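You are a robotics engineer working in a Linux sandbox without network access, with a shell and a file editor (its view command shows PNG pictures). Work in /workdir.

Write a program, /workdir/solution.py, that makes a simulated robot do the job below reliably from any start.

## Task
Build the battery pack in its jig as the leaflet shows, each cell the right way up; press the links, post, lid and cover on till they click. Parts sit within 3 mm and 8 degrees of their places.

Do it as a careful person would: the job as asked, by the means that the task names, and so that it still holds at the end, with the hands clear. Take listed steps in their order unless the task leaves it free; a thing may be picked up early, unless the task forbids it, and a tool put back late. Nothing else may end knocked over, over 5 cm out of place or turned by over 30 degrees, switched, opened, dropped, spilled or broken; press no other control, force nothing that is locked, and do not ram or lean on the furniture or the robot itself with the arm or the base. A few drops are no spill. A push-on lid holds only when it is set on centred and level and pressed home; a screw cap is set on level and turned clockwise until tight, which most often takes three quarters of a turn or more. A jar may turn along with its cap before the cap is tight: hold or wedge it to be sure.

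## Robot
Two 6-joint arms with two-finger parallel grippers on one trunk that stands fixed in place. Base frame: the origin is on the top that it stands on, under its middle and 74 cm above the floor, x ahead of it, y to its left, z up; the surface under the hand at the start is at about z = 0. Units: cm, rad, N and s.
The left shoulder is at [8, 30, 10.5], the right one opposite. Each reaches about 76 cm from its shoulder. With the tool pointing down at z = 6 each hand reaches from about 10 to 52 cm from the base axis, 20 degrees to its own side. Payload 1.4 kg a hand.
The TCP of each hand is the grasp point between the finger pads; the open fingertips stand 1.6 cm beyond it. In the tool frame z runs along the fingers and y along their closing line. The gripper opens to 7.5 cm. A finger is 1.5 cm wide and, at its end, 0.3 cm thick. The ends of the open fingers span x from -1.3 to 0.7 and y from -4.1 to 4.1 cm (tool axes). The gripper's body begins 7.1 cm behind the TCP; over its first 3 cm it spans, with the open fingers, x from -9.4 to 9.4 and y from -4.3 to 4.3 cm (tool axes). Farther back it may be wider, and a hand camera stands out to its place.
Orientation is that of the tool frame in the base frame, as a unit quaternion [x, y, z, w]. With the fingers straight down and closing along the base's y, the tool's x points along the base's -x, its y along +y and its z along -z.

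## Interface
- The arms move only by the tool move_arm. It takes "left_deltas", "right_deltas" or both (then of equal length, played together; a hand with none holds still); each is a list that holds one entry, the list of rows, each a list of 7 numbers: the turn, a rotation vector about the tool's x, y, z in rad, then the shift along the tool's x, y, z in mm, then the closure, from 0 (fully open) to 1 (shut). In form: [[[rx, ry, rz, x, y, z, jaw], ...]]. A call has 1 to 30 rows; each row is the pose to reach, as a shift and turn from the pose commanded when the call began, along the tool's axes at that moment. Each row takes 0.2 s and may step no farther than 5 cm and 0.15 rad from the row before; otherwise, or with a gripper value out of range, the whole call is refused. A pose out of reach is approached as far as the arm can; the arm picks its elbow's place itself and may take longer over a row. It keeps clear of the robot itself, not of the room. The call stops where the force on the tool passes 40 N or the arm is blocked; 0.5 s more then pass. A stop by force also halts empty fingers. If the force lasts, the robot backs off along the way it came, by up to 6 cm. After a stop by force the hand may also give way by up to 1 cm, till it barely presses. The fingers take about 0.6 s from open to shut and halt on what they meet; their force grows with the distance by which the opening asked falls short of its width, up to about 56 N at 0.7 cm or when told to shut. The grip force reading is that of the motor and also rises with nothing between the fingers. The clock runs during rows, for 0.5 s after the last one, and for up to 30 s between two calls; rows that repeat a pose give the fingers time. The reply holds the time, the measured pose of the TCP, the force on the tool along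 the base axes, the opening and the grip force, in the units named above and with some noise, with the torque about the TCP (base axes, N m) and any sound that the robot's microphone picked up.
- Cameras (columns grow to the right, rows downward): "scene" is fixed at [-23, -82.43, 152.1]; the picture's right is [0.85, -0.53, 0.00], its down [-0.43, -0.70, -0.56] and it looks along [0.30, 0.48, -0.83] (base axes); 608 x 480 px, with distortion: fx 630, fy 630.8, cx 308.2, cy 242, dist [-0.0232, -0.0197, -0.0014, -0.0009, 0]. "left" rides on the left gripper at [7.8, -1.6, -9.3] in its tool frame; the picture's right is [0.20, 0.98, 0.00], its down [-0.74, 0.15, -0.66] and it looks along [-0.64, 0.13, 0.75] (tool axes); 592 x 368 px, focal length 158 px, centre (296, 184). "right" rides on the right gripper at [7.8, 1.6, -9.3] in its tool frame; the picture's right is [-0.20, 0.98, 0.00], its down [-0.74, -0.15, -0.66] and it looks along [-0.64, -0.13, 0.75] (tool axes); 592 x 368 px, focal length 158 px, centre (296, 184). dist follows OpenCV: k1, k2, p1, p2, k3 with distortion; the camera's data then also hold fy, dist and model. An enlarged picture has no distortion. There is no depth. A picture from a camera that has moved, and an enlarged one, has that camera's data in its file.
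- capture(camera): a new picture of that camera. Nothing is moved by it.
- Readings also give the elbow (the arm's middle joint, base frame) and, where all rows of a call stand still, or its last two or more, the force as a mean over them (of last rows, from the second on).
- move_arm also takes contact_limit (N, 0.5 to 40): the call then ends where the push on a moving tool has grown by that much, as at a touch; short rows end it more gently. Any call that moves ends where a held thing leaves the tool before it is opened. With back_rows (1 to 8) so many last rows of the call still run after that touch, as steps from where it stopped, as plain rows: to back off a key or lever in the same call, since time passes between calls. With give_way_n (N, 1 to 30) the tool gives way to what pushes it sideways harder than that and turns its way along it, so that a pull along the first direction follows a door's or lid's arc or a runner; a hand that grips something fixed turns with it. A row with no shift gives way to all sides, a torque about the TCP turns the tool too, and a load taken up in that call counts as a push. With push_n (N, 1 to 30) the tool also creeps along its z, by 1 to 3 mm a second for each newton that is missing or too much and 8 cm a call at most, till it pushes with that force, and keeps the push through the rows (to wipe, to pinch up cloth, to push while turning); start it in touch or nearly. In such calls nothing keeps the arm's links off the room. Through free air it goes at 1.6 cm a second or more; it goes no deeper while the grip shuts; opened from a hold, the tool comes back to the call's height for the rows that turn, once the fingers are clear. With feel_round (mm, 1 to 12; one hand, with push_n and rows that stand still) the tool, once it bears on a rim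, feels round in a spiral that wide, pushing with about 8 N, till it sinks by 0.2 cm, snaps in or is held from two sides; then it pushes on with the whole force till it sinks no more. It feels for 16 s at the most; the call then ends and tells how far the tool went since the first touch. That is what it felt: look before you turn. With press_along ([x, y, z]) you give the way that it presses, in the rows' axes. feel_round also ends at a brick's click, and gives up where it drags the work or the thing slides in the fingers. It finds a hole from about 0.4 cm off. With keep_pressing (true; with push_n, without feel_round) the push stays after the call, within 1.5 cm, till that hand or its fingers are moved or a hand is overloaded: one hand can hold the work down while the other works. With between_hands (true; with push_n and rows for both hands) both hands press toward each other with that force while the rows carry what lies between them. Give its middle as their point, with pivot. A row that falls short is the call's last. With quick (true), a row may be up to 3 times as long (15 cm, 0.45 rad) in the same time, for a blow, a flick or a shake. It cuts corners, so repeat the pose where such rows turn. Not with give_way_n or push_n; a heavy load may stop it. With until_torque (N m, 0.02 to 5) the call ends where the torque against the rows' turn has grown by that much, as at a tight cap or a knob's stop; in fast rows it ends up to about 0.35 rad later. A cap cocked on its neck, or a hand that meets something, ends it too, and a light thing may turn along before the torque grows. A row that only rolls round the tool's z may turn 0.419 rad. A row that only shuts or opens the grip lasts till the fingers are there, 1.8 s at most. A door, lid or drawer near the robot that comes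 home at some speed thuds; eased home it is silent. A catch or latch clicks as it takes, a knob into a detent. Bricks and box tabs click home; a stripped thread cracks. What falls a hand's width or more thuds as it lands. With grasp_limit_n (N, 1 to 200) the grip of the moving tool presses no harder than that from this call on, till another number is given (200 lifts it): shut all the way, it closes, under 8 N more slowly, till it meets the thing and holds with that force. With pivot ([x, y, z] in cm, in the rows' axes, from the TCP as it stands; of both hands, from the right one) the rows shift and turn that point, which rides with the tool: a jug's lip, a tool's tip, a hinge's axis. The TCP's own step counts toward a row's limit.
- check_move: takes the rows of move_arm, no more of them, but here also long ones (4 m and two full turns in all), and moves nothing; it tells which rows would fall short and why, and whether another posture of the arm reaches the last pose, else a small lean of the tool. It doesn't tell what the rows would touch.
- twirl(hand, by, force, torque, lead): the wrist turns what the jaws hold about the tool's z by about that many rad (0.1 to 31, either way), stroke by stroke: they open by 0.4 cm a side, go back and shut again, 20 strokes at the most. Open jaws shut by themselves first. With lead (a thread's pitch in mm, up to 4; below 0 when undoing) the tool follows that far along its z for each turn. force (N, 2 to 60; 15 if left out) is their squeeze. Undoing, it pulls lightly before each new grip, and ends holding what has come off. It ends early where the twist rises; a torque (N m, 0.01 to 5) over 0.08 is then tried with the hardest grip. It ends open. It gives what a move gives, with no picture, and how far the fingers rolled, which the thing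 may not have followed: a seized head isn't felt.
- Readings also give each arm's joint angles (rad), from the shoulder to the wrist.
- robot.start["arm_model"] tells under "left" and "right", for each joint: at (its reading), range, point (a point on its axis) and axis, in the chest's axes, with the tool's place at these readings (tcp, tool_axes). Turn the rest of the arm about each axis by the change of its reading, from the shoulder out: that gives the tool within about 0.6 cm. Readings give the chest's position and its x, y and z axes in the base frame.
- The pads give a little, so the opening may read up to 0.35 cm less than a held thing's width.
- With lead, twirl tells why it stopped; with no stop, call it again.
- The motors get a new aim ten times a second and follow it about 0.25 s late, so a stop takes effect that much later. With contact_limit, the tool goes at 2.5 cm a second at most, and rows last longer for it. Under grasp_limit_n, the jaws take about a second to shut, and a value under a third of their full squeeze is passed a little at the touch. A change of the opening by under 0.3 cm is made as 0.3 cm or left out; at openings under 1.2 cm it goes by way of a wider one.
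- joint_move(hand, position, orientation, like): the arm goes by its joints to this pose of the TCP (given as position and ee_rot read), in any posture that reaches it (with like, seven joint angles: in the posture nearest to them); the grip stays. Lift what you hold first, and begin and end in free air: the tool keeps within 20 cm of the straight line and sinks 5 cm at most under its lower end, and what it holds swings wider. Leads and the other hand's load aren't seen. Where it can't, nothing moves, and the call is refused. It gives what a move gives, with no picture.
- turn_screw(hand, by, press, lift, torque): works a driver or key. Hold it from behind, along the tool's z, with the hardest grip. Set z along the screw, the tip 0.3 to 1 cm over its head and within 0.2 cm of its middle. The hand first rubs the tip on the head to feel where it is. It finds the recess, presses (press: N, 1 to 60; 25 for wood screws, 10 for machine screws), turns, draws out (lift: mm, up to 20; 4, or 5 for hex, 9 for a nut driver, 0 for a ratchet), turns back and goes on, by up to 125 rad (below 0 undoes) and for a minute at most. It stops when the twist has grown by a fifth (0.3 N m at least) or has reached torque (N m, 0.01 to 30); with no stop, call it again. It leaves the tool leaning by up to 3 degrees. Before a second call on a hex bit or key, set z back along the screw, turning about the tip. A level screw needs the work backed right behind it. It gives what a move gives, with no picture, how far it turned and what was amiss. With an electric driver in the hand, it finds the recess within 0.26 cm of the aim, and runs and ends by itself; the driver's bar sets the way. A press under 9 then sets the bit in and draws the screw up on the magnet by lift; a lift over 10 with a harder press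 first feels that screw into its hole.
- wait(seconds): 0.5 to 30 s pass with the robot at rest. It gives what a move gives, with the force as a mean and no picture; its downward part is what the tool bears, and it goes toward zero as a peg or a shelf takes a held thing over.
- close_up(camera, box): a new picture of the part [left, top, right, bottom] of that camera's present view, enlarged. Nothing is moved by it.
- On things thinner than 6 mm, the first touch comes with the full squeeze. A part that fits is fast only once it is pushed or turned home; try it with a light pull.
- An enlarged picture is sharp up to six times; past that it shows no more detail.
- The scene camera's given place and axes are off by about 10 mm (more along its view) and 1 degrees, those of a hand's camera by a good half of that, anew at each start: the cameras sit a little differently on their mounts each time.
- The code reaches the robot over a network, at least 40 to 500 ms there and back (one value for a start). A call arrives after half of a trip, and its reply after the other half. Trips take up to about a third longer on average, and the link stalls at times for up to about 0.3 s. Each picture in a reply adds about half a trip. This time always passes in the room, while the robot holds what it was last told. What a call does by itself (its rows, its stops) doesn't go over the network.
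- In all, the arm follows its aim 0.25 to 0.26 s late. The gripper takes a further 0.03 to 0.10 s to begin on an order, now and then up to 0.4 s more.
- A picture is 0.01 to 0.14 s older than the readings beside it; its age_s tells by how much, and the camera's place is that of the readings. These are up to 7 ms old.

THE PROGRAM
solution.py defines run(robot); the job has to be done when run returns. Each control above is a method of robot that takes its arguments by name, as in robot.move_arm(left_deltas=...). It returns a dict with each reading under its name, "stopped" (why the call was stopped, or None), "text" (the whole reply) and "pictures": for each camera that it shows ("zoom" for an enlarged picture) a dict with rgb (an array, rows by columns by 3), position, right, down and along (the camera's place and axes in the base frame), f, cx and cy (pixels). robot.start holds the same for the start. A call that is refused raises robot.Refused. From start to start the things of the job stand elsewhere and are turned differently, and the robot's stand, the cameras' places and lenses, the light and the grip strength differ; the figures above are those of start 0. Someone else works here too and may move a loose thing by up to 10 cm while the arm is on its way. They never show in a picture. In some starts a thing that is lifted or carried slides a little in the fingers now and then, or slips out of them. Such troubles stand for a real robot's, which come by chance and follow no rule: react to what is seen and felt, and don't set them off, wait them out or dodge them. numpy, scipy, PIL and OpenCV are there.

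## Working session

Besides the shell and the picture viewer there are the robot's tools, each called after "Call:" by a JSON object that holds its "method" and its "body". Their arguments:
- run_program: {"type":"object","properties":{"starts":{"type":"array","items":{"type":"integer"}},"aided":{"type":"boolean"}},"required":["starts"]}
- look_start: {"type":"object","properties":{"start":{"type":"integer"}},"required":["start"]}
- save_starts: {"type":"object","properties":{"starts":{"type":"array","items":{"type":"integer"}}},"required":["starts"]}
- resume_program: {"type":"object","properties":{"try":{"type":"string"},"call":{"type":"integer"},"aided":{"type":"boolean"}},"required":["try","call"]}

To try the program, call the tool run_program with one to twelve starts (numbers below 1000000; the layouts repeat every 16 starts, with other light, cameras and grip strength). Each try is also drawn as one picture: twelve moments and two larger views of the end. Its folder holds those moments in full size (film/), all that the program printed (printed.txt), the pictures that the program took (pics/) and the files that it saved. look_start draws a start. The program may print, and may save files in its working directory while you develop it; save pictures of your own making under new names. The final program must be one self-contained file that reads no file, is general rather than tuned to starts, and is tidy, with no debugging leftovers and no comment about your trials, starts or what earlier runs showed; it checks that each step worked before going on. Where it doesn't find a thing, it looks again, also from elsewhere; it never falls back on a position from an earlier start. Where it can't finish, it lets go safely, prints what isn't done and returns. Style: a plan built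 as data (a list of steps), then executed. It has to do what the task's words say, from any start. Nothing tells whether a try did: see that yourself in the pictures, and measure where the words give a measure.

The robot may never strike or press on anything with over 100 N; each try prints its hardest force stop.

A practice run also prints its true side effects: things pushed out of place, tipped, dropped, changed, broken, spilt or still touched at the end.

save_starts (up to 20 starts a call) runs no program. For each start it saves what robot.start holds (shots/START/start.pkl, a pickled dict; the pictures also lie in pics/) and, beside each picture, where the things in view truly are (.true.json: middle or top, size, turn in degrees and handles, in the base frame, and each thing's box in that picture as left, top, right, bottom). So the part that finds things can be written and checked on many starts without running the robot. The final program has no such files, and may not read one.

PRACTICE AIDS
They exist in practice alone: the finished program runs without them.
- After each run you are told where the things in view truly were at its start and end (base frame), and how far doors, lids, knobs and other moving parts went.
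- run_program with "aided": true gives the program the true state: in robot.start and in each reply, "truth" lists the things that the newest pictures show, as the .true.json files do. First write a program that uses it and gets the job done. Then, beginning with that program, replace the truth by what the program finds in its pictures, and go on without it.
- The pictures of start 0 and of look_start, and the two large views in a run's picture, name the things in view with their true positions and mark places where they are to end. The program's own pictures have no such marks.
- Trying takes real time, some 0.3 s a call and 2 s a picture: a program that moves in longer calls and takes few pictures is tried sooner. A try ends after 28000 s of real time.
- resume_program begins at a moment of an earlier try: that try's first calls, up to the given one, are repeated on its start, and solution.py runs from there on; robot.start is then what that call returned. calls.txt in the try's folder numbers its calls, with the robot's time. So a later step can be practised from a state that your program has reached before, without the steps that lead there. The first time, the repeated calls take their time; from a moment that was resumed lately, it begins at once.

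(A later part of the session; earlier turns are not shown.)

View /workdir/tmp/a.png

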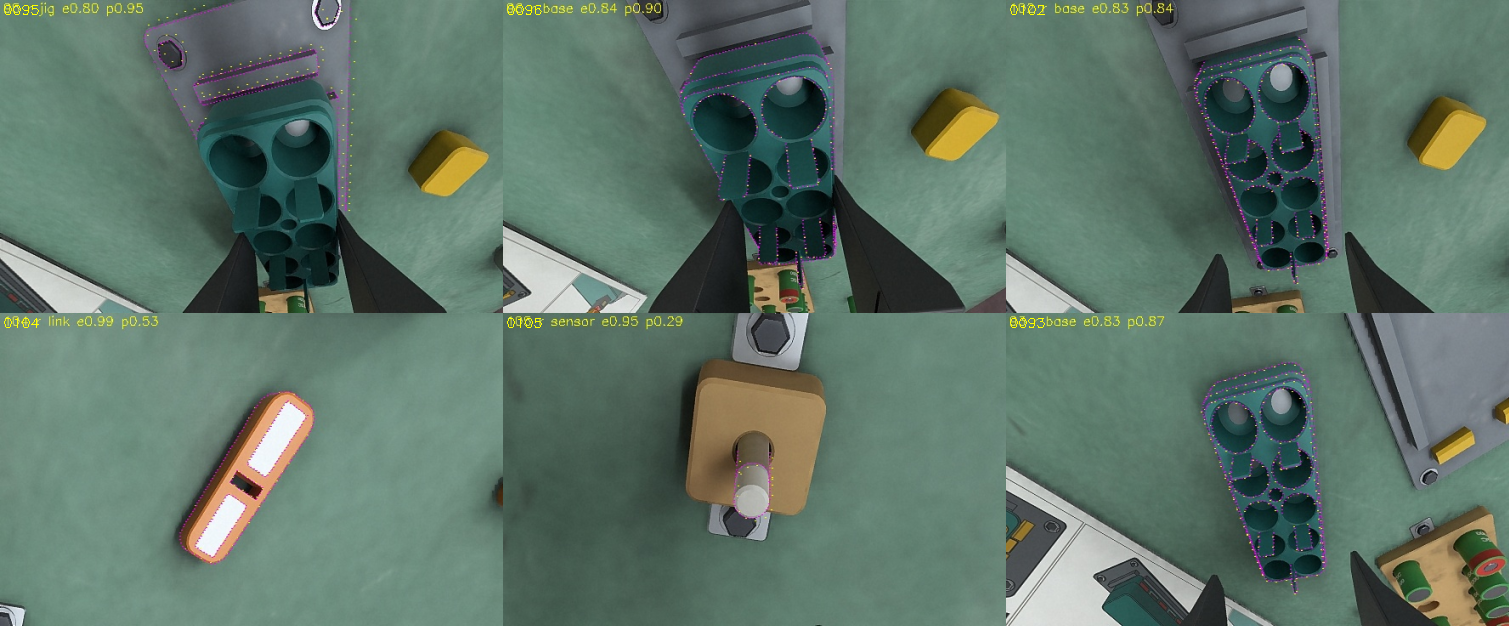

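```bash
cd /workdir && wc -l src/* dev/* && cat dev/mk.sh && cat src/a_geometry.py src/b_shapes.py src/c_parts.py
```

```text
  148 src/a_geometry.py
  137 src/b_shapes.py
  164 src/c_parts.py
  187 src/d_vision.py
  214 src/e_arm.py
  244 src/f_sight.py
   83 src/g_ground.py
  160 src/h_planner.py
  243 src/i_skills.py
   33 src/j_plan.py
   48 dev/common.py
   34 dev/f1.py
   13 dev/fr1.py
   19 dev/fr2.py
   60 dev/hooks.py
    3 dev/mk.sh
   11 dev/p1.py
   30 dev/plan1.py
    8 dev/plan2.py
    3 dev/sub.py
   37 dev/x1.py
   14 dev/x2.py
    6 dev/x3.py
   13 dev/x4.py
 1912 total
#!/bin/bash
cd /workdir; cat src/?_*.py "$@" > solution.py; python3 -c "
import time;t=time.time();exec(compile(''.join(open(f).read() for f in sorted(__import__('glob').glob('/workdir/src/?_*.py'))),'s','exec'));print('import %.1fs'%(time.time()-t))"; python3 -m py_compile solution.py; date
"""Builds the battery pack in its jig.

The hand cameras find the parts by colour and measure them by fitting edge
models. One Kalman filter holds the poses of the parts together with the errors
of both arms. A planner picks arm and grasp for each step of PLAN, with a stop on
the table where a part has to be turned or handed on. Units: cm, rad, N.
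"""
import itertools
import math
from dataclasses import dataclass

import cv2
import numpy as np
from scipy.spatial.transform import Rotation

cv2.setNumThreads(1)
PI = math.pi
X, Y, Z = range(3)
EYE = np.eye(4)


class Trouble(Exception):
    """A step did not go as it should."""


# ---------------------------------------------------------------- geometry

def spin(axis, angle):
    """Turns about X, Y or Z as 4x4 poses, for one angle or an array of them."""
    angle = np.asarray(angle, float)
    pose = np.tile(EYE, angle.shape + (1, 1))
    i, j = (axis + 1) % 3, (axis + 2) % 3
    pose[..., i, i] = pose[..., j, j] = np.cos(angle)
    pose[..., j, i] = np.sin(angle)
    pose[..., i, j] = -pose[..., j, i]
    return pose


def shift(x=0.0, y=0.0, z=0.0):
    offset = np.stack(np.broadcast_arrays(x, y, z), -1)
    pose = np.tile(EYE, offset.shape[:-1] + (1, 1))
    pose[..., :3, 3] = offset
    return pose


def inverse(pose):
    return np.linalg.inv(pose)


def nudge(step):
    """The pose for a rotation vector and a shift, given as six numbers."""
    step = np.array(step, float)
    pose = shift(*np.moveaxis(step[..., 3:], -1, 0))
    turns = Rotation.from_rotvec(step[..., :3].reshape(-1, 3)).as_matrix()
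    pose[..., :3, :3] = turns.reshape(pose[..., :3, :3].shape)
    return pose


def offset(first, second):
    """The six numbers that nudge one pose into another, in the axes of the first."""
    step = inverse(first) @ second
    turns = Rotation.from_matrix(step[..., :3, :3].reshape(-1, 3, 3)).as_rotvec()
    return np.concatenate([turns.reshape(step[..., :3, 3].shape), step[..., :3, 3]], -1)


def carry(pose, points):
    return points @ np.swapaxes(pose[..., :3, :3], -1, -2) + pose[..., None, :3, 3]


def length(vectors):
    return np.linalg.norm(vectors, axis=-1)


def unit(vectors):
    return vectors / np.maximum(length(vectors), 1e-12)[..., None]


def squared(pose):
    """The same pose with exactly orthogonal axes."""
    return nudge(offset(EYE, pose))


def grid(*axes):
    return np.stack(np.meshgrid(*axes, indexing="ij"), -1).reshape(-1, len(axes))


# ---------------------------------------------------------------- kinematics

SIDES = {"left": 1, "right": -1}
DOWN = spin(Y, PI)
UPPER_ARM, FOREARM, WRIST, CRANK = 26.4, 25.22, 7.4, 0.2402
TCP = shift(4.4, 0, 16.63)
LOWEST = np.array([-1.75, -1.2, 0.45, -1.536, -1.536, -2.059])
HIGHEST = np.array([1.75, 2.0, 2.9, 1.536, 1.536, 2.059])
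FULL_GAP = 7.5


def shoulder(side):
    return shift(6, 30 * SIDES[side], 10.5)


def camera_mount(side):
    sign = SIDES[side]
    return shift(7.78, -1.61 * sign, -9.28) @ spin(Z, PI / 2 - 0.2043 * sign) @ spin(X, -0.7163)


def links(side, joints):
    """Poses of the elbow, the wrist's two joints and the tool."""
    q = np.moveaxis(joints, -1, 0)
    elbow = shoulder(side) @ spin(Z, q[0]) @ shift(2) @ spin(Y, q[1] - PI / 2) @ shift(UPPER_ARM)
    pitch = elbow @ spin(Y, q[2] - CRANK) @ shift(FOREARM)
    wrist = pitch @ spin(Y, q[3] + CRANK) @ shift(WRIST)
    tool = wrist @ spin(Y, -PI / 2) @ spin(X, q[4]) @ spin(Z, q[5]) @ DOWN @ TCP
    return elbow, pitch, wrist, tool


def forward(side, joints):
    return links(side, joints)[-1]


def backward(side, tool):
    """Joint angles for tool poses; out of reach, the elbow comes out below its range."""
    wrist = inverse(shoulder(side)) @ tool @ inverse(TCP)
    heading = np.arctan2(wrist[..., 1, 3], wrist[..., 0, 3])
    wrist = spin(Z, -heading) @ wrist
    along = wrist[..., :3, 2]
    slope = np.arctan2(along[..., 0], -along[..., 2]) - PI / 2
    out = wrist[..., 0, 3] - 2 - WRIST * np.cos(slope)
    up = wrist[..., 2, 3] - WRIST * np.sin(slope)
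    span = np.clip(np.hypot(out, up), 3, UPPER_ARM + FOREARM - 1e-6)
    aim = np.arctan2(up, out)
    upper = aim + np.arccos((span ** 2 + UPPER_ARM ** 2 - FOREARM ** 2) / (2 * span * UPPER_ARM))
    lower = aim - np.arccos((span ** 2 + FOREARM ** 2 - UPPER_ARM ** 2) / (2 * span * FOREARM))
    swing = np.arcsin(np.clip(along[..., 1], -1, 1))
    rest = spin(X, -swing) @ spin(Y, slope + PI / 2) @ wrist @ DOWN
    roll = np.arctan2(rest[..., 1, 0], rest[..., 0, 0])
    return np.stack([heading, PI / 2 - upper, CRANK + upper - lower, lower - slope - CRANK, swing, roll], -1)


def joint_room(joints):
    """How far the nearest joint is from the end of its range."""
    return np.minimum(joints - LOWEST, HIGHEST - joints).min(-1)


def over_table(side, heading, radius, height, roll=0.0, tilt=0.0):
    """A tool pose given round the arm's own axis; headings count toward the robot's middle."""
    foot = shift(*shoulder(side)[:2, 3]) @ spin(Z, -SIDES[side] * heading)
    return foot @ shift(radius, 0, height) @ spin(Y, -tilt) @ spin(Z, -SIDES[side] * roll) @ DOWN


# ---------------------------------------------------------------- shapes

def slab(size_x, size_y, radius, levels, x=0.0, y=0.0):
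    """Outlines of a rounded box, one for each level (height, inset)."""
    arc = (np.arange(4)[:, None] + np.linspace(0, 1, 5)).ravel() * PI / 2
    corners = np.repeat([[1, 1], [-1, 1], [-1, -1], [1, -1]], 5, 0) * [size_x / 2 - radius, size_y / 2 - radius]
    return np.array([np.c_[corners + [x, y] + (radius - inset) * np.c_[np.cos(arc), np.sin(arc)], np.full(20, z)]
                     for z, inset in levels])


def rod(radius, levels, x=0.0, y=0.0, sides=32):
    arc = (np.arange(sides) + 0.5) * 2 * PI / sides
    ring = np.c_[np.cos(arc), np.sin(arc)] * 1.003
    return np.array([np.c_[[x, y] + (radius - inset) * ring, np.full(sides, z)] for z, inset in levels])


def block(*levels):
    """Rectangular outlines, one for each level (x0, x1, y0, y1, height)."""
    return np.array([[[x1, y1, z], [x0, y1, z], [x0, y0, z], [x1, y0, z]] for x0, x1, y0, y1, z in levels], float)


def box(x0, x1, y0, y1, *heights):
    return block(*[(x0, x1, y0, y1, z) for z in heights])


def plain(*heights):
    return [(z, 0.0) for z in heights]


def facing(outline):
    centred = outline - outline.mean(0)
    return unit(np.cross(centred, np.roll(centred, -1, 0)).sum(0))


@dataclass
class Solid:
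    """A convex body through a stack of outlines; without foot or top, that outline draws no edge."""
    paint: str
    outlines: np.ndarray
    creases: bool = False
    foot: bool = True
    top: bool = True

    def __post_init__(self):
        here, ahead = self.outlines, np.roll(self.outlines, -1, 1)
        self.walls = unit(np.cross(ahead[:-1] - here[:-1] + ahead[1:] - here[1:], here[1:] - here[:-1]))
        self.up = facing(here[0])
        self.normals = np.r_[self.walls.reshape(-1, 3), [-self.up, self.up]]
        self.depths = (self.normals * np.r_[here[:-1].reshape(-1, 3), here[[0, -1], 0]]).sum(1)
        self.corners = here.reshape(-1, 3)

    def edges(self):
        """Rows of start, end, the normals on both sides, and whether it shows as a crease."""
        here, ahead = self.outlines, np.roll(self.outlines, -1, 1)
        cap = np.tile(self.up, (1, here.shape[1], 1))
        faces = np.concatenate([-cap, self.walls, cap])
        level = np.dstack([here, ahead, faces[:-1], faces[1:]])[1 - self.foot:len(here) - 1 + self.top]
        rising = np.dstack([here[:-1], here[1:], np.roll(self.walls, 1, 1), self.walls])
        rows = np.concatenate([level, rising]).reshape(-1, 12)
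        return np.c_[rows, ((rows[:, 6:9] * rows[:, 9:]).sum(1) < 0.87) & self.creases]

    def triangles(self):
        here, ahead = self.outlines, np.roll(self.outlines, -1, 1)
        hubs = np.broadcast_to(here.mean(1, keepdims=True), here.shape)
        sets = [(here[:-1], ahead[:-1], ahead[1:]), (here[:-1], ahead[1:], here[1:]),
                (hubs[0], ahead[0], here[0]), (hubs[-1], here[-1], ahead[-1])]
        return np.concatenate([np.stack(corners, -2).reshape(-1, 3, 3) for corners in sets])

    def contains(self, points, margin=0.0):
        return (points @ self.normals.T < self.depths + margin).all(-1)

    def hides(self, points, eye, margin):
        room = self.depths + margin - points @ self.normals.T
        rate = (eye - points) @ self.normals.T
        with np.errstate(all="ignore"):
            reach = room / rate
        enter, leave = np.where(rate < 0, reach, -1).max(1), np.where(rate > 0, reach, 1).min(1)
        return (enter < leave) & (leave * length(eye - points) > 0.03)


@dataclass
class Mark:
    """A flat convex patch: a label, or the mouth of a hole."""
    paint: str
    outline: np.ndarray

    def __post_init__(self):
        self.outline = self.outline.reshape(-1, 3)
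        self.up = facing(self.outline)

    def edges(self):
        ups = np.tile(self.up, (len(self.outline), 2))
        return np.c_[self.outline, np.roll(self.outline, -1, 0), ups, np.ones(len(ups))]

    def covers(self, points):
        inward = np.cross(self.up, np.roll(self.outline, -1, 0) - self.outline)
        inside = (points @ inward.T > (inward * self.outline).sum(1)).all(1)
        return inside & (np.abs((points - self.outline[0]) @ self.up) < 0.1)


def scatter(triangles, count):
    """Evenly spread points on triangles, with their normals, triangle numbers and area each."""
    across = np.cross(triangles[:, 1] - triangles[:, 0], triangles[:, 2] - triangles[:, 0])
    total = np.cumsum(length(across) / 2)
    index = np.searchsorted(total, (np.arange(count) + 0.5) / count * total[-1])
    u, v = np.sqrt(np.arange(count) * 0.7548777 % 1), np.arange(count) * 0.5698403 % 1
    points = np.einsum("kn,nkj->nj", [1 - u, u * (1 - v), u * v], triangles[index])
    return points, unit(across)[index], index, total[-1] / count


class Shape:
    """What a thing looks like: its edges, and spots of paint all over its surface."""

    def __init__(self, *pieces):
        self.solids = [piece for piece in pieces if isinstance(piece, Solid)]
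        self.edges = np.concatenate([piece.edges() for piece in pieces])
        self.corners = np.concatenate([solid.corners for solid in self.solids])
        self.middle = (self.corners.min(0) + self.corners.max(0)) / 2
        self.radius = length(self.corners - self.middle).max()
        triangles = [solid.triangles() for solid in self.solids]
        spots, normals, index, self.spot_area = scatter(np.concatenate(triangles), int(300 + 130 * self.radius))
        paints = np.repeat([solid.paint for solid in self.solids], [len(t) for t in triangles]).astype(object)[index]
        for piece in pieces:
            if isinstance(piece, Mark):
                paints[piece.covers(spots)] = piece.paint
        shown = ~np.any([solid.contains(spots + 0.02 * normals) for solid in self.solids], 0) & (paints != "any")
        self.spots, self.normals, self.paints = spots[shown], normals[shown], paints[shown]

    def hides(self, points, eye, margin=-0.015):
        """Which points this shape hides from the eye, all in its own axes."""
        near = length(np.cross(unit(points - eye), self.middle - eye)) < self.radius + 1
        hidden = np.zeros(len(points), bool)
        if near.any():
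            hidden[near] = np.any([solid.hides(points[near], eye, margin) for solid in self.solids], 0)
        return hidden


# ---------------------------------------------------------------- the parts

HOLES = [((column - 2) * 2.7, row * 1.3) for column in range(5) for row in (1, -1)]
LINK_FINS = [(-1.35, 1.3), (-1.35, -1.3), (4.05, 1.3), (4.05, -1.3)]
POST_FIN, SENSOR_HOLE = (-5.4, 0.0), (1.35, 0.0)
POCKETS = [(4.2 * column, y) for column in range(-2, 3) for y in (-2.7, 2.7)]


def base_shape():
    fin = block((-0.125, 0.125, -0.5, 0.5, 3.0), (-0.125, 0.125, -0.5, 0.5, 5.2), (-0.075, 0.075, -0.45, 0.45, 5.4))
    fins = [shift(*at) for at in LINK_FINS] + [shift(*POST_FIN) @ spin(Z, PI / 2)]
    labels = [spin(Z, turn) @ shift(2.484 * k, -2.8) @ spin(X, PI / 2) for k in range(-2, 3) for turn in (0, PI)]
    return Shape(Solid("teal", slab(13.9, 5.6, 0.92, plain(0.16, 2.47)), creases=True),
                 Solid("teal", slab(13.5, 5.2, 0.7, plain(2.47, 3.0)), creases=True, foot=False),
                 Solid("yellow", box(-7.7, -6.85, -0.7, 0.7, 0.2, 2.0), creases=True),
                 *[Solid("teal", carry(pose, fin), foot=False) for pose in fins],
                 *[Mark("teal", rod(1.162, plain(2.96), *at)) for at in HOLES],
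                 Mark("teal", rod(0.442, plain(2.96), *SENSOR_HOLE)),
                 *[Mark("any", carry(pose, box(-1, 1, 1.28, 2.07, 0))) for pose in labels])


def jig_shape():
    def rail(paint, turn, start, end, inner):
        levels = [(start, end, inner + cut, inner + 0.81, z) for cut, z in ((0, 0.2), (0, 1.0), (0.2, 1.2))]
        return Solid(paint, carry(spin(Z, turn), block(*levels)), creases=True)
    return Shape(Solid("steel", slab(19.55, 8.77, 0.48, plain(0.03, 0.16))),
                 rail("steel", 0, -6, 6, 2.855), rail("steel", PI, -6, 6, 2.855), rail("steel", -PI / 2, -2.8, 2.8, 7),
                 rail("yellow", PI / 2, 0.8, 2.8, 7), rail("yellow", PI / 2, -2.8, -0.8, 7),
                 *[Solid("any", rod(0.48, plain(0.3, 0.6), x, y, sides=6)) for x in (-8.9, 8.9) for y in (-3.41, 3.41)])


def rack_shape():
    return Shape(Solid("wood", slab(20.8, 9.2, 0.42, plain(0, 1.25)), creases=True),
                 *[Solid("any", box(x - 0.8, x + 0.8, -0.88, 0.88, 0, 0.15)) for x in (-11.2, 11.2)],
                 *[Mark("any", rod(1.195, plain(1.25), *at)) for at in POCKETS])


def stand_shape():
    return Shape(Solid("wood", slab(3.22, 3.22, 0.42, plain(0, 1.45)), creases=True),
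                 Solid("metal", box(-3.2, 3.2, -0.88, 0.88, 0, 0.12)), Mark("any", rod(0.477, plain(1.45))),
                 *[Solid("any", rod(0.47, plain(0.22, 0.55), x, sides=6)) for x in (-2.5, 2.5)])


def sensor_shape():
    return Shape(Solid("metal", rod(0.4, [(0, 0.08), (0.08, 0), (2.9, 0)]), creases=True),
                 Solid("white", rod(0.4, [(2.9, 0), (4.12, 0), (4.2, 0.08)]), foot=False))


def cell_shape():
    return Shape(Solid("green", rod(1.1, [(0, 0.05), (0.05, 0), (3.38, 0)]), top=False),
                 Solid("red", rod(1.102, plain(3.38, 4.1)), creases=True),
                 Solid("green", rod(1.1, [(4.1, 0), (4.25, 0), (4.3, 0.05)]), foot=False),
                 Mark("red", rod(0.96, plain(4.3))), Mark("metal", rod(0.455, plain(4.33))),
                 Mark("metal", rod(0.9, plain(0))[:, ::-1]))


def link_shape():
    return Shape(Solid("orange", slab(4.4, 1.6, 0.5, [(0, 0), (0.9, 0), (0.94, 0.04)])),
                 Mark("any", box(-0.156, 0.156, -0.537, 0.537, 0.94)),
                 *[Mark("metal", box(x - 0.796, x + 0.796, -0.398, 0.398, 0.98)) for x in (-1.2, 1.2)])


def post_shape():
    return Shape(Solid("black", slab(2.0, 2.6, 0.35, [(0.95, 0), (4.44, 0), (4.6, 0.16)]), foot=False),
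                 Solid("black", box(-1, 1, -1.3, 1.3, 0, 0.95)),
                 Solid("black", slab(1.6, 0.95, 0.15, plain(0, 0.95), y=1.725)),
                 Solid("red", slab(1.6, 0.95, 0.15, plain(0, 0.95), y=-1.725)))


def lid_shape():
    return Shape(Solid("teal", slab(14.1, 5.75, 0.93, [(0, 0), (3.45, 0), (3.6, 0.15)])),
                 Mark("hole", box(-6.46, -4.38, -1.32, 1.32, 3.6)))


def cover_shape():
    return Shape(Solid("yellow", slab(2.53, 3.13, 0.53, [(0, 0), (2.08, 0), (2.2, 0.12)])))


def finger_solids(gap, root=-4.0):
    """Both fingers at this opening, in the tool's axes, from the tips back to the given z."""
    tip, waist = np.array([-0.58, 0.65, 0, 0.285, 1.6]), np.array([-2.85, 0.7, 0.06, 0.73, -1.14])
    back = waist + np.array([0.9, -0.035, -0.067, -0.38, 1]) * (root - waist[4])
    solids = []
    for outlines, top in ((block(back, waist), False), (block(waist, tip), True)):
        outlines = outlines + [0, gap / 2, 0]
        solids += [Solid("black", side, foot=False, top=top) for side in (outlines, outlines[:, ::-1] * [1, -1, 1])]
    return solids


GRIPPER_BODY = Solid("black", box(-9.4, 0.9, -4.3, 4.3, -12.0, -6.9))


@dataclass
class Grasp:
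    """Where the tool stands in a part's own axes, how wide the part is there, and how poor a hold it is."""
    pose: np.ndarray
    width: float
    cost: float


def grasps(width, turns, pads, leans, upside_down=False):
    """Grasps across the part's y, turned about its z, with the pads at (x, z, cost), leaning by some degrees."""
    flip = spin(Y, PI) if upside_down else EYE
    return [Grasp(spin(Z, turn) @ shift(x, 0, z) @ flip @ spin(Y, math.radians(lean)) @ DOWN @ shift(z=-1.0), width, cost)
            for turn in turns for x, z, cost in pads for lean in leans]


def fan(degrees, step):
    return np.arange(-degrees, degrees + 1, step)


@dataclass(eq=False)
class Kind:
    """A sort of thing: the paints that give it away, the ways it rests on a table, the turns about its z that
    leave it the same, and the grasps that hold it. The first few rests (parks) will do for setting it down."""
    name: str
    shape: Shape
    clues: tuple = ()
    count: int = 1
    rests: tuple = (EYE,)
    twins: int = 1
    grasps: tuple = ()
    parks: int = 1

    def __post_init__(self):
        self.paint = self.shape.solids[0].paint
        self.twins = spin(Z, np.arange(self.twins) * 2 * PI / self.twins)
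        rests = np.array(self.rests)
        corners = carry(rests, self.shape.corners)
        middles = carry(rests, self.shape.middle[None])[:, 0]
        self.rests = shift(-middles[:, X], -middles[:, Y], -corners[..., Z].min(1)) @ rests
        self.lies = np.concatenate([self.turned(rest) for rest in self.rests])

    def turned(self, rest):
        """A rest at each heading that looks different, in steps of 30 degrees."""
        count = 12 // len(self.twins) if abs(rest[Z, Z]) > 0.5 else 12
        return spin(Z, np.arange(count) * PI / 6) @ rest


BOTH, ACROSS = (0, PI), (PI / 2, -PI / 2)
FLIPPED, ON_SIDES = spin(Y, PI), (spin(Y, PI / 2), spin(Y, -PI / 2))
JIG = Kind("jig", jig_shape(), ("steel",))
RACK = Kind("rack", rack_shape(), ("wood",), twins=2)
STAND = Kind("sensor stand", stand_shape(), ("wood",), twins=2)
BASE = Kind("base", base_shape(), ("teal",), grasps=grasps(
    5.6, BOTH, [(x, z, abs(x) / 4 + z - 2) for x in fan(4, 2) for z in (2.0, 2.3)], fan(30, 10)))
LID = Kind("lid", lid_shape(), ("teal",), grasps=grasps(
    5.75, BOTH, [(x, 2.2, abs(x) / 3) for x in fan(4, 2)], fan(30, 10)))
COVER = Kind("cover", cover_shape(), ("yellow",), twins=2, grasps=(
    grasps(3.13, [0], [(0, 1.3, 0)], fan(40, 10)) + grasps(2.53, [PI / 2], [(0, 1.3, 0)], fan(40, 10))))
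LINK = Kind("link", link_shape(), ("orange", "wood"), count=4, twins=2, grasps=(
    grasps(1.6, [0], [(0, 0.82, 0), (0, 0.94, 0.3), (0, 1.06, 0.8)], fan(40, 5))
    + grasps(4.4, [PI / 2], [(0, 0.82, 1.0), (0, 0.94, 1.3), (0, 1.06, 1.8)], fan(40, 10))))
STEEP = np.array([40, 45, 50, 55, 60, 70, 80, 90, 100, 110, 120, 130])
POST = Kind("post", post_shape(), ("black",), rests=(EYE, *ON_SIDES), parks=3, grasps=(
    grasps(2.6, BOTH, [(0, 3.3, 0)], fan(30, 10)) + grasps(2.0, ACROSS, [(0, 3.3, 0)], fan(30, 10))
    + grasps(2.6, BOTH, [(0.3, 3.2, 0.2)], STEEP) + grasps(2.6, BOTH, [(-0.3, 3.2, 0.2)], -STEEP)))
CELL = Kind("cell", cell_shape(), ("green", "red"), count=10, rests=(EYE, FLIPPED, ON_SIDES[0]), twins=12, parks=2, grasps=(
    grasps(2.2, [0], [(0, 3.7, 0)], fan(60, 6)) + grasps(2.2, [0], [(0, 0.6, 0)], fan(60, 6), upside_down=True)))
SENSOR = Kind("sensor", sensor_shape(), ("white",), rests=(EYE, ON_SIDES[0]), twins=12, parks=0, grasps=(
    grasps(0.8, [0], [(0, 3.5, 0)], fan(30, 6))))
KINDS = (JIG, RACK, BASE, LID, STAND, COVER, LINK, POST, CELL, SENSOR)
```

```bash
cd /workdir && cat src/e_arm.py
```

```text
# ---------------------------------------------------------------- arms and things

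# An arm's errors, as likely sizes: its foot's pose, joint offsets, play, the TCP, the camera's mount.
FOOT, OFFSETS, PLAY, TIP, MOUNT = slice(0, 6), slice(6, 12), slice(12, 18), slice(18, 21), slice(21, 27)
ARM_DOUBT = np.r_[[0.02] * 3, [0.7] * 3, [0.03] * 6, 0.0025, [0.0015] * 2, [0.003] * 3, 0.08, 0.02, 0.08,
                  [0.006] * 3, [0.55] * 3]
# How far each joint trails its command, and a stir in the plane that swells and dies away.
FRICTION = np.array([4, 13, 6.5, 3.5, 4, 5.5]) / 1000
STIR = np.sin(np.linspace(0.4, PI, 17)) * np.array([np.cos(1.15 * np.arange(17)), np.sin(1.15 * np.arange(17))])


class Arm:
    """One arm. Poses given to it are true poses; it turns them into the robot's own by its errors."""

    def __init__(self, robot, side):
        self.robot, self.side = robot, side
        self.errors, self.slots = np.zeros(len(ARM_DOUBT)), None
        self.closure, self.clicked, self.held, self.width = 0.0, False, None, 0.0
        self.balance = self.table = None
        self.note(robot.start)
        self.aim = self.joints_at_look = self.joints

    def note(self, reply):
        pose = shift(*reply[self.side + "_position"])
        pose[:3, :3] = Rotation.from_quat(reply[self.side + "_ee_rot"]).as_matrix()
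        self.joints = backward(self.side, pose)
        self.gap = reply[self.side + "_finger_gap"]

    def correct(self, step):
        self.errors += step

    def foot(self, errors):
        return shoulder(self.side) @ nudge(errors[..., FOOT]) @ inverse(shoulder(self.side))

    def place(self, joints=None, errors=None):
        """The true pose of the tool."""
        joints = self.joints if joints is None else joints
        errors = self.errors if errors is None else errors
        tool = forward(self.side, joints + errors[..., OFFSETS] + errors[..., PLAY])
        return self.foot(errors) @ tool @ shift(*errors[..., TIP].T)

    def mount(self, errors=None):
        return camera_mount(self.side) @ nudge((self.errors if errors is None else errors)[..., MOUNT])

    def eye(self, joints=None):
        return self.place(joints) @ self.mount()

    def joints_for(self, poses):
        own = inverse(self.foot(self.errors)) @ poses @ shift(*-self.errors[TIP])
        return backward(self.side, own) - self.errors[OFFSETS] - self.errors[PLAY]

    def play(self, rows, **options):
        """Commands rows of joint angles; tells whether it got to the end without a touch."""
        for first in range(0, len(rows), 30):
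            some = rows[first:first + 30]
            steps = offset(forward(self.side, self.aim), forward(self.side, some)) * [1, 1, 1, 10, 10, 10]
            deltas = [step + [self.closure] for step in steps.tolist()]
            reply = self.robot.move_arm(**{self.side + "_deltas": [deltas]}, **options)
            self.note(reply)
            self.clicked |= "click" in reply["text"]
            self.aim = self.joints if reply["stopped"] else some[-1]
            if reply["stopped"]:
                if "as much as was asked" in reply["stopped"]:
                    return False
                raise Trouble(reply["stopped"])
        return True

    def spaced(self, path, pace):
        """Rows along a path of joint angles (a function of 0 to 1), easing in and out."""
        for count in itertools.count(2):
            share = np.linspace(0, 1, count)
            rows = path((share - 0.1 * np.sin(2 * PI * share))[:, None])
            poses = forward(self.side, rows)
            steps = offset(poses[:-1], poses[1:])
            if length(steps[:, :3]).max() < 0.11 and length(steps[:, 3:]).max() < pace:
                return rows[1:]

    def line(self, joints, pose, pace):
        start = self.place(joints)
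        step = offset(start, pose)
        return self.spaced(lambda share: self.joints_for(start @ nudge(share * step)), pace)

    def lead(self, rows, free=True, **options):
        """Moves through rows with each joint's command ahead of it by its friction. In free air, what
        is left over at the end tells how far the arm stands off its command."""
        if np.abs(self.aim - self.joints).max() > 0.04:
            self.relax()
        ahead, commands = self.aim - self.joints, []
        for before, row in zip([self.joints, *rows], rows):
            ahead = np.clip(ahead + 5 * (row - before), -FRICTION, FRICTION)
            commands.append(row + ahead)
        arrived = self.play(np.array(commands), **options)
        if arrived and free:
            self.aim = self.aim + 0.6 * (self.joints - rows[-1])
        return arrived

    def follow(self, stations):
        """Goes by the joints from station to station."""
        self.lead(np.concatenate([self.spaced(lambda share: start + share * (end - start), 3.6)
                                  for start, end in zip([self.joints, *stations], stations)]))

    def slide(self, pose, pace=1.0, **options):
        """Goes in a straight line; tells whether it got there."""
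        return self.lead(self.line(self.joints, pose, pace), **options)

    def reach(self, pose, within):
        for _ in range(4):
            if length(self.place()[:3, 3] - pose[:3, 3]) > within:
                self.slide(pose)

    def rise(self, height):
        self.slide(shift(z=height) @ self.place())

    def lean(self, pose, stir=0.0):
        """Aims at a pose beyond what the tool touches, and stirs round it that far."""
        rows = self.line(self.aim, pose, 0.4)
        self.play(np.r_[rows, self.joints_for(shift(*stir * STIR) @ pose)] if stir else rows)

    def relax(self):
        start, end = self.aim, self.joints
        self.play(self.spaced(lambda share: start + share * (end - start), 1.0))

    def open_to(self, gap):
        closure = float(np.clip(1 - gap / FULL_GAP, 0, 1))
        if closure != self.closure:
            self.closure = closure
            self.play(self.aim[None])


class Thing:
    """A thing on the bench. Its pose is in its holder's axes (a hand, or the thing that it is built
    onto), or the table's; it is None while the thing has to be looked for."""

    def __init__(self, kind):
        self.kind, self.shape = kind, kind.shape
        self.pose = self.holder = self.slots = None

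    @property
    def loose(self):
        return bool(self.kind.grasps) and self.holder is None

    def place(self):
        return self.pose if self.holder is None else self.holder.place() @ self.pose

    def middle(self):
        return carry(self.place(), self.shape.middle[None])[0]

    def correct(self, step):
        if self.pose is not None:
            self.pose = self.pose @ nudge(step)


def doubt(pose, turns, shifts):
    """The spread of a pose in its own axes, for likely turns and shifts along the axes that it is given in."""
    back = np.kron(np.eye(2), pose[:3, :3].T) * np.r_[turns, shifts]
    return back @ back.T


class Belief:
    """A Kalman filter over the errors of the arms and the poses of the things."""

    def __init__(self, arms, things):
        self.members, size = [*arms, *things], 0
        for member in self.members:
            count = len(ARM_DOUBT) if member in arms else 6
            member.slots, size = np.arange(size, size + count), size + count
        self.spread = np.zeros((size, size))
        for arm in arms:
            self.restart(arm, np.diag(ARM_DOUBT ** 2))

    def restart(self, member, spread):
        self.spread[member.slots] = self.spread[:, member.slots] = 0
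        self.loosen(member, spread)

    def loosen(self, member, spread):
        self.spread[np.ix_(member.slots, member.slots)] += spread

    def forget_play(self, arm):
        """The farther an arm has gone since its last look, the less is known about its play."""
        way = length(arm.joints - arm.joints_at_look)
        kept = 0.85 * math.exp(-way / 0.4) if way > 1e-4 else 1.0
        slots, arm.joints_at_look = arm.slots[PLAY], arm.joints
        arm.errors[PLAY] *= kept
        self.spread[slots] *= kept
        self.spread[:, slots] *= kept
        self.spread[slots, slots] += (1 - kept ** 2) * ARM_DOUBT[PLAY] ** 2

    def expect(self, arm, thing):
        """The thing's pose for the arm's camera, how that hangs on the state, and its spread."""
        tiny, world = 1e-5, thing.place()
        seen = inverse(arm.eye()) @ world
        errors = arm.errors + tiny * np.eye(len(ARM_DOUBT))
        tools = arm.place() if thing.holder is arm else arm.place(errors=errors)
        slopes = np.zeros((6, len(self.spread)))
        slopes[:, arm.slots] = offset(seen, inverse(tools @ arm.mount(errors)) @ world).T / tiny
        member = thing
        while isinstance(member, Thing) and member.slots is not None:
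            place = member.place()
            slopes[:, member.slots] = offset(world, place @ nudge(tiny * np.eye(6)) @ inverse(place) @ world).T / tiny
            member = member.holder
        radius, sight = thing.shape.radius, inverse(seen)[:3, 3] - thing.shape.middle
        spread = slopes @ self.spread @ slopes.T + np.diag([(0.001 + 0.01 / radius) ** 2] * 3 + [1e-4] * 3)
        spread[3:, 3:] += np.outer(sight, sight) * (0.0005 + 0.008 / radius) ** 2
        return seen, slopes, spread

    def learn(self, slopes, spread, step, information):
        prior = np.linalg.inv(spread)
        gain = self.spread @ slopes.T @ prior
        self.spread -= gain @ (spread - np.linalg.inv(prior + information)) @ gain.T
        self.spread = (self.spread + self.spread.T) / 2
        for member in self.members:
            member.correct(gain[member.slots] @ step)
```

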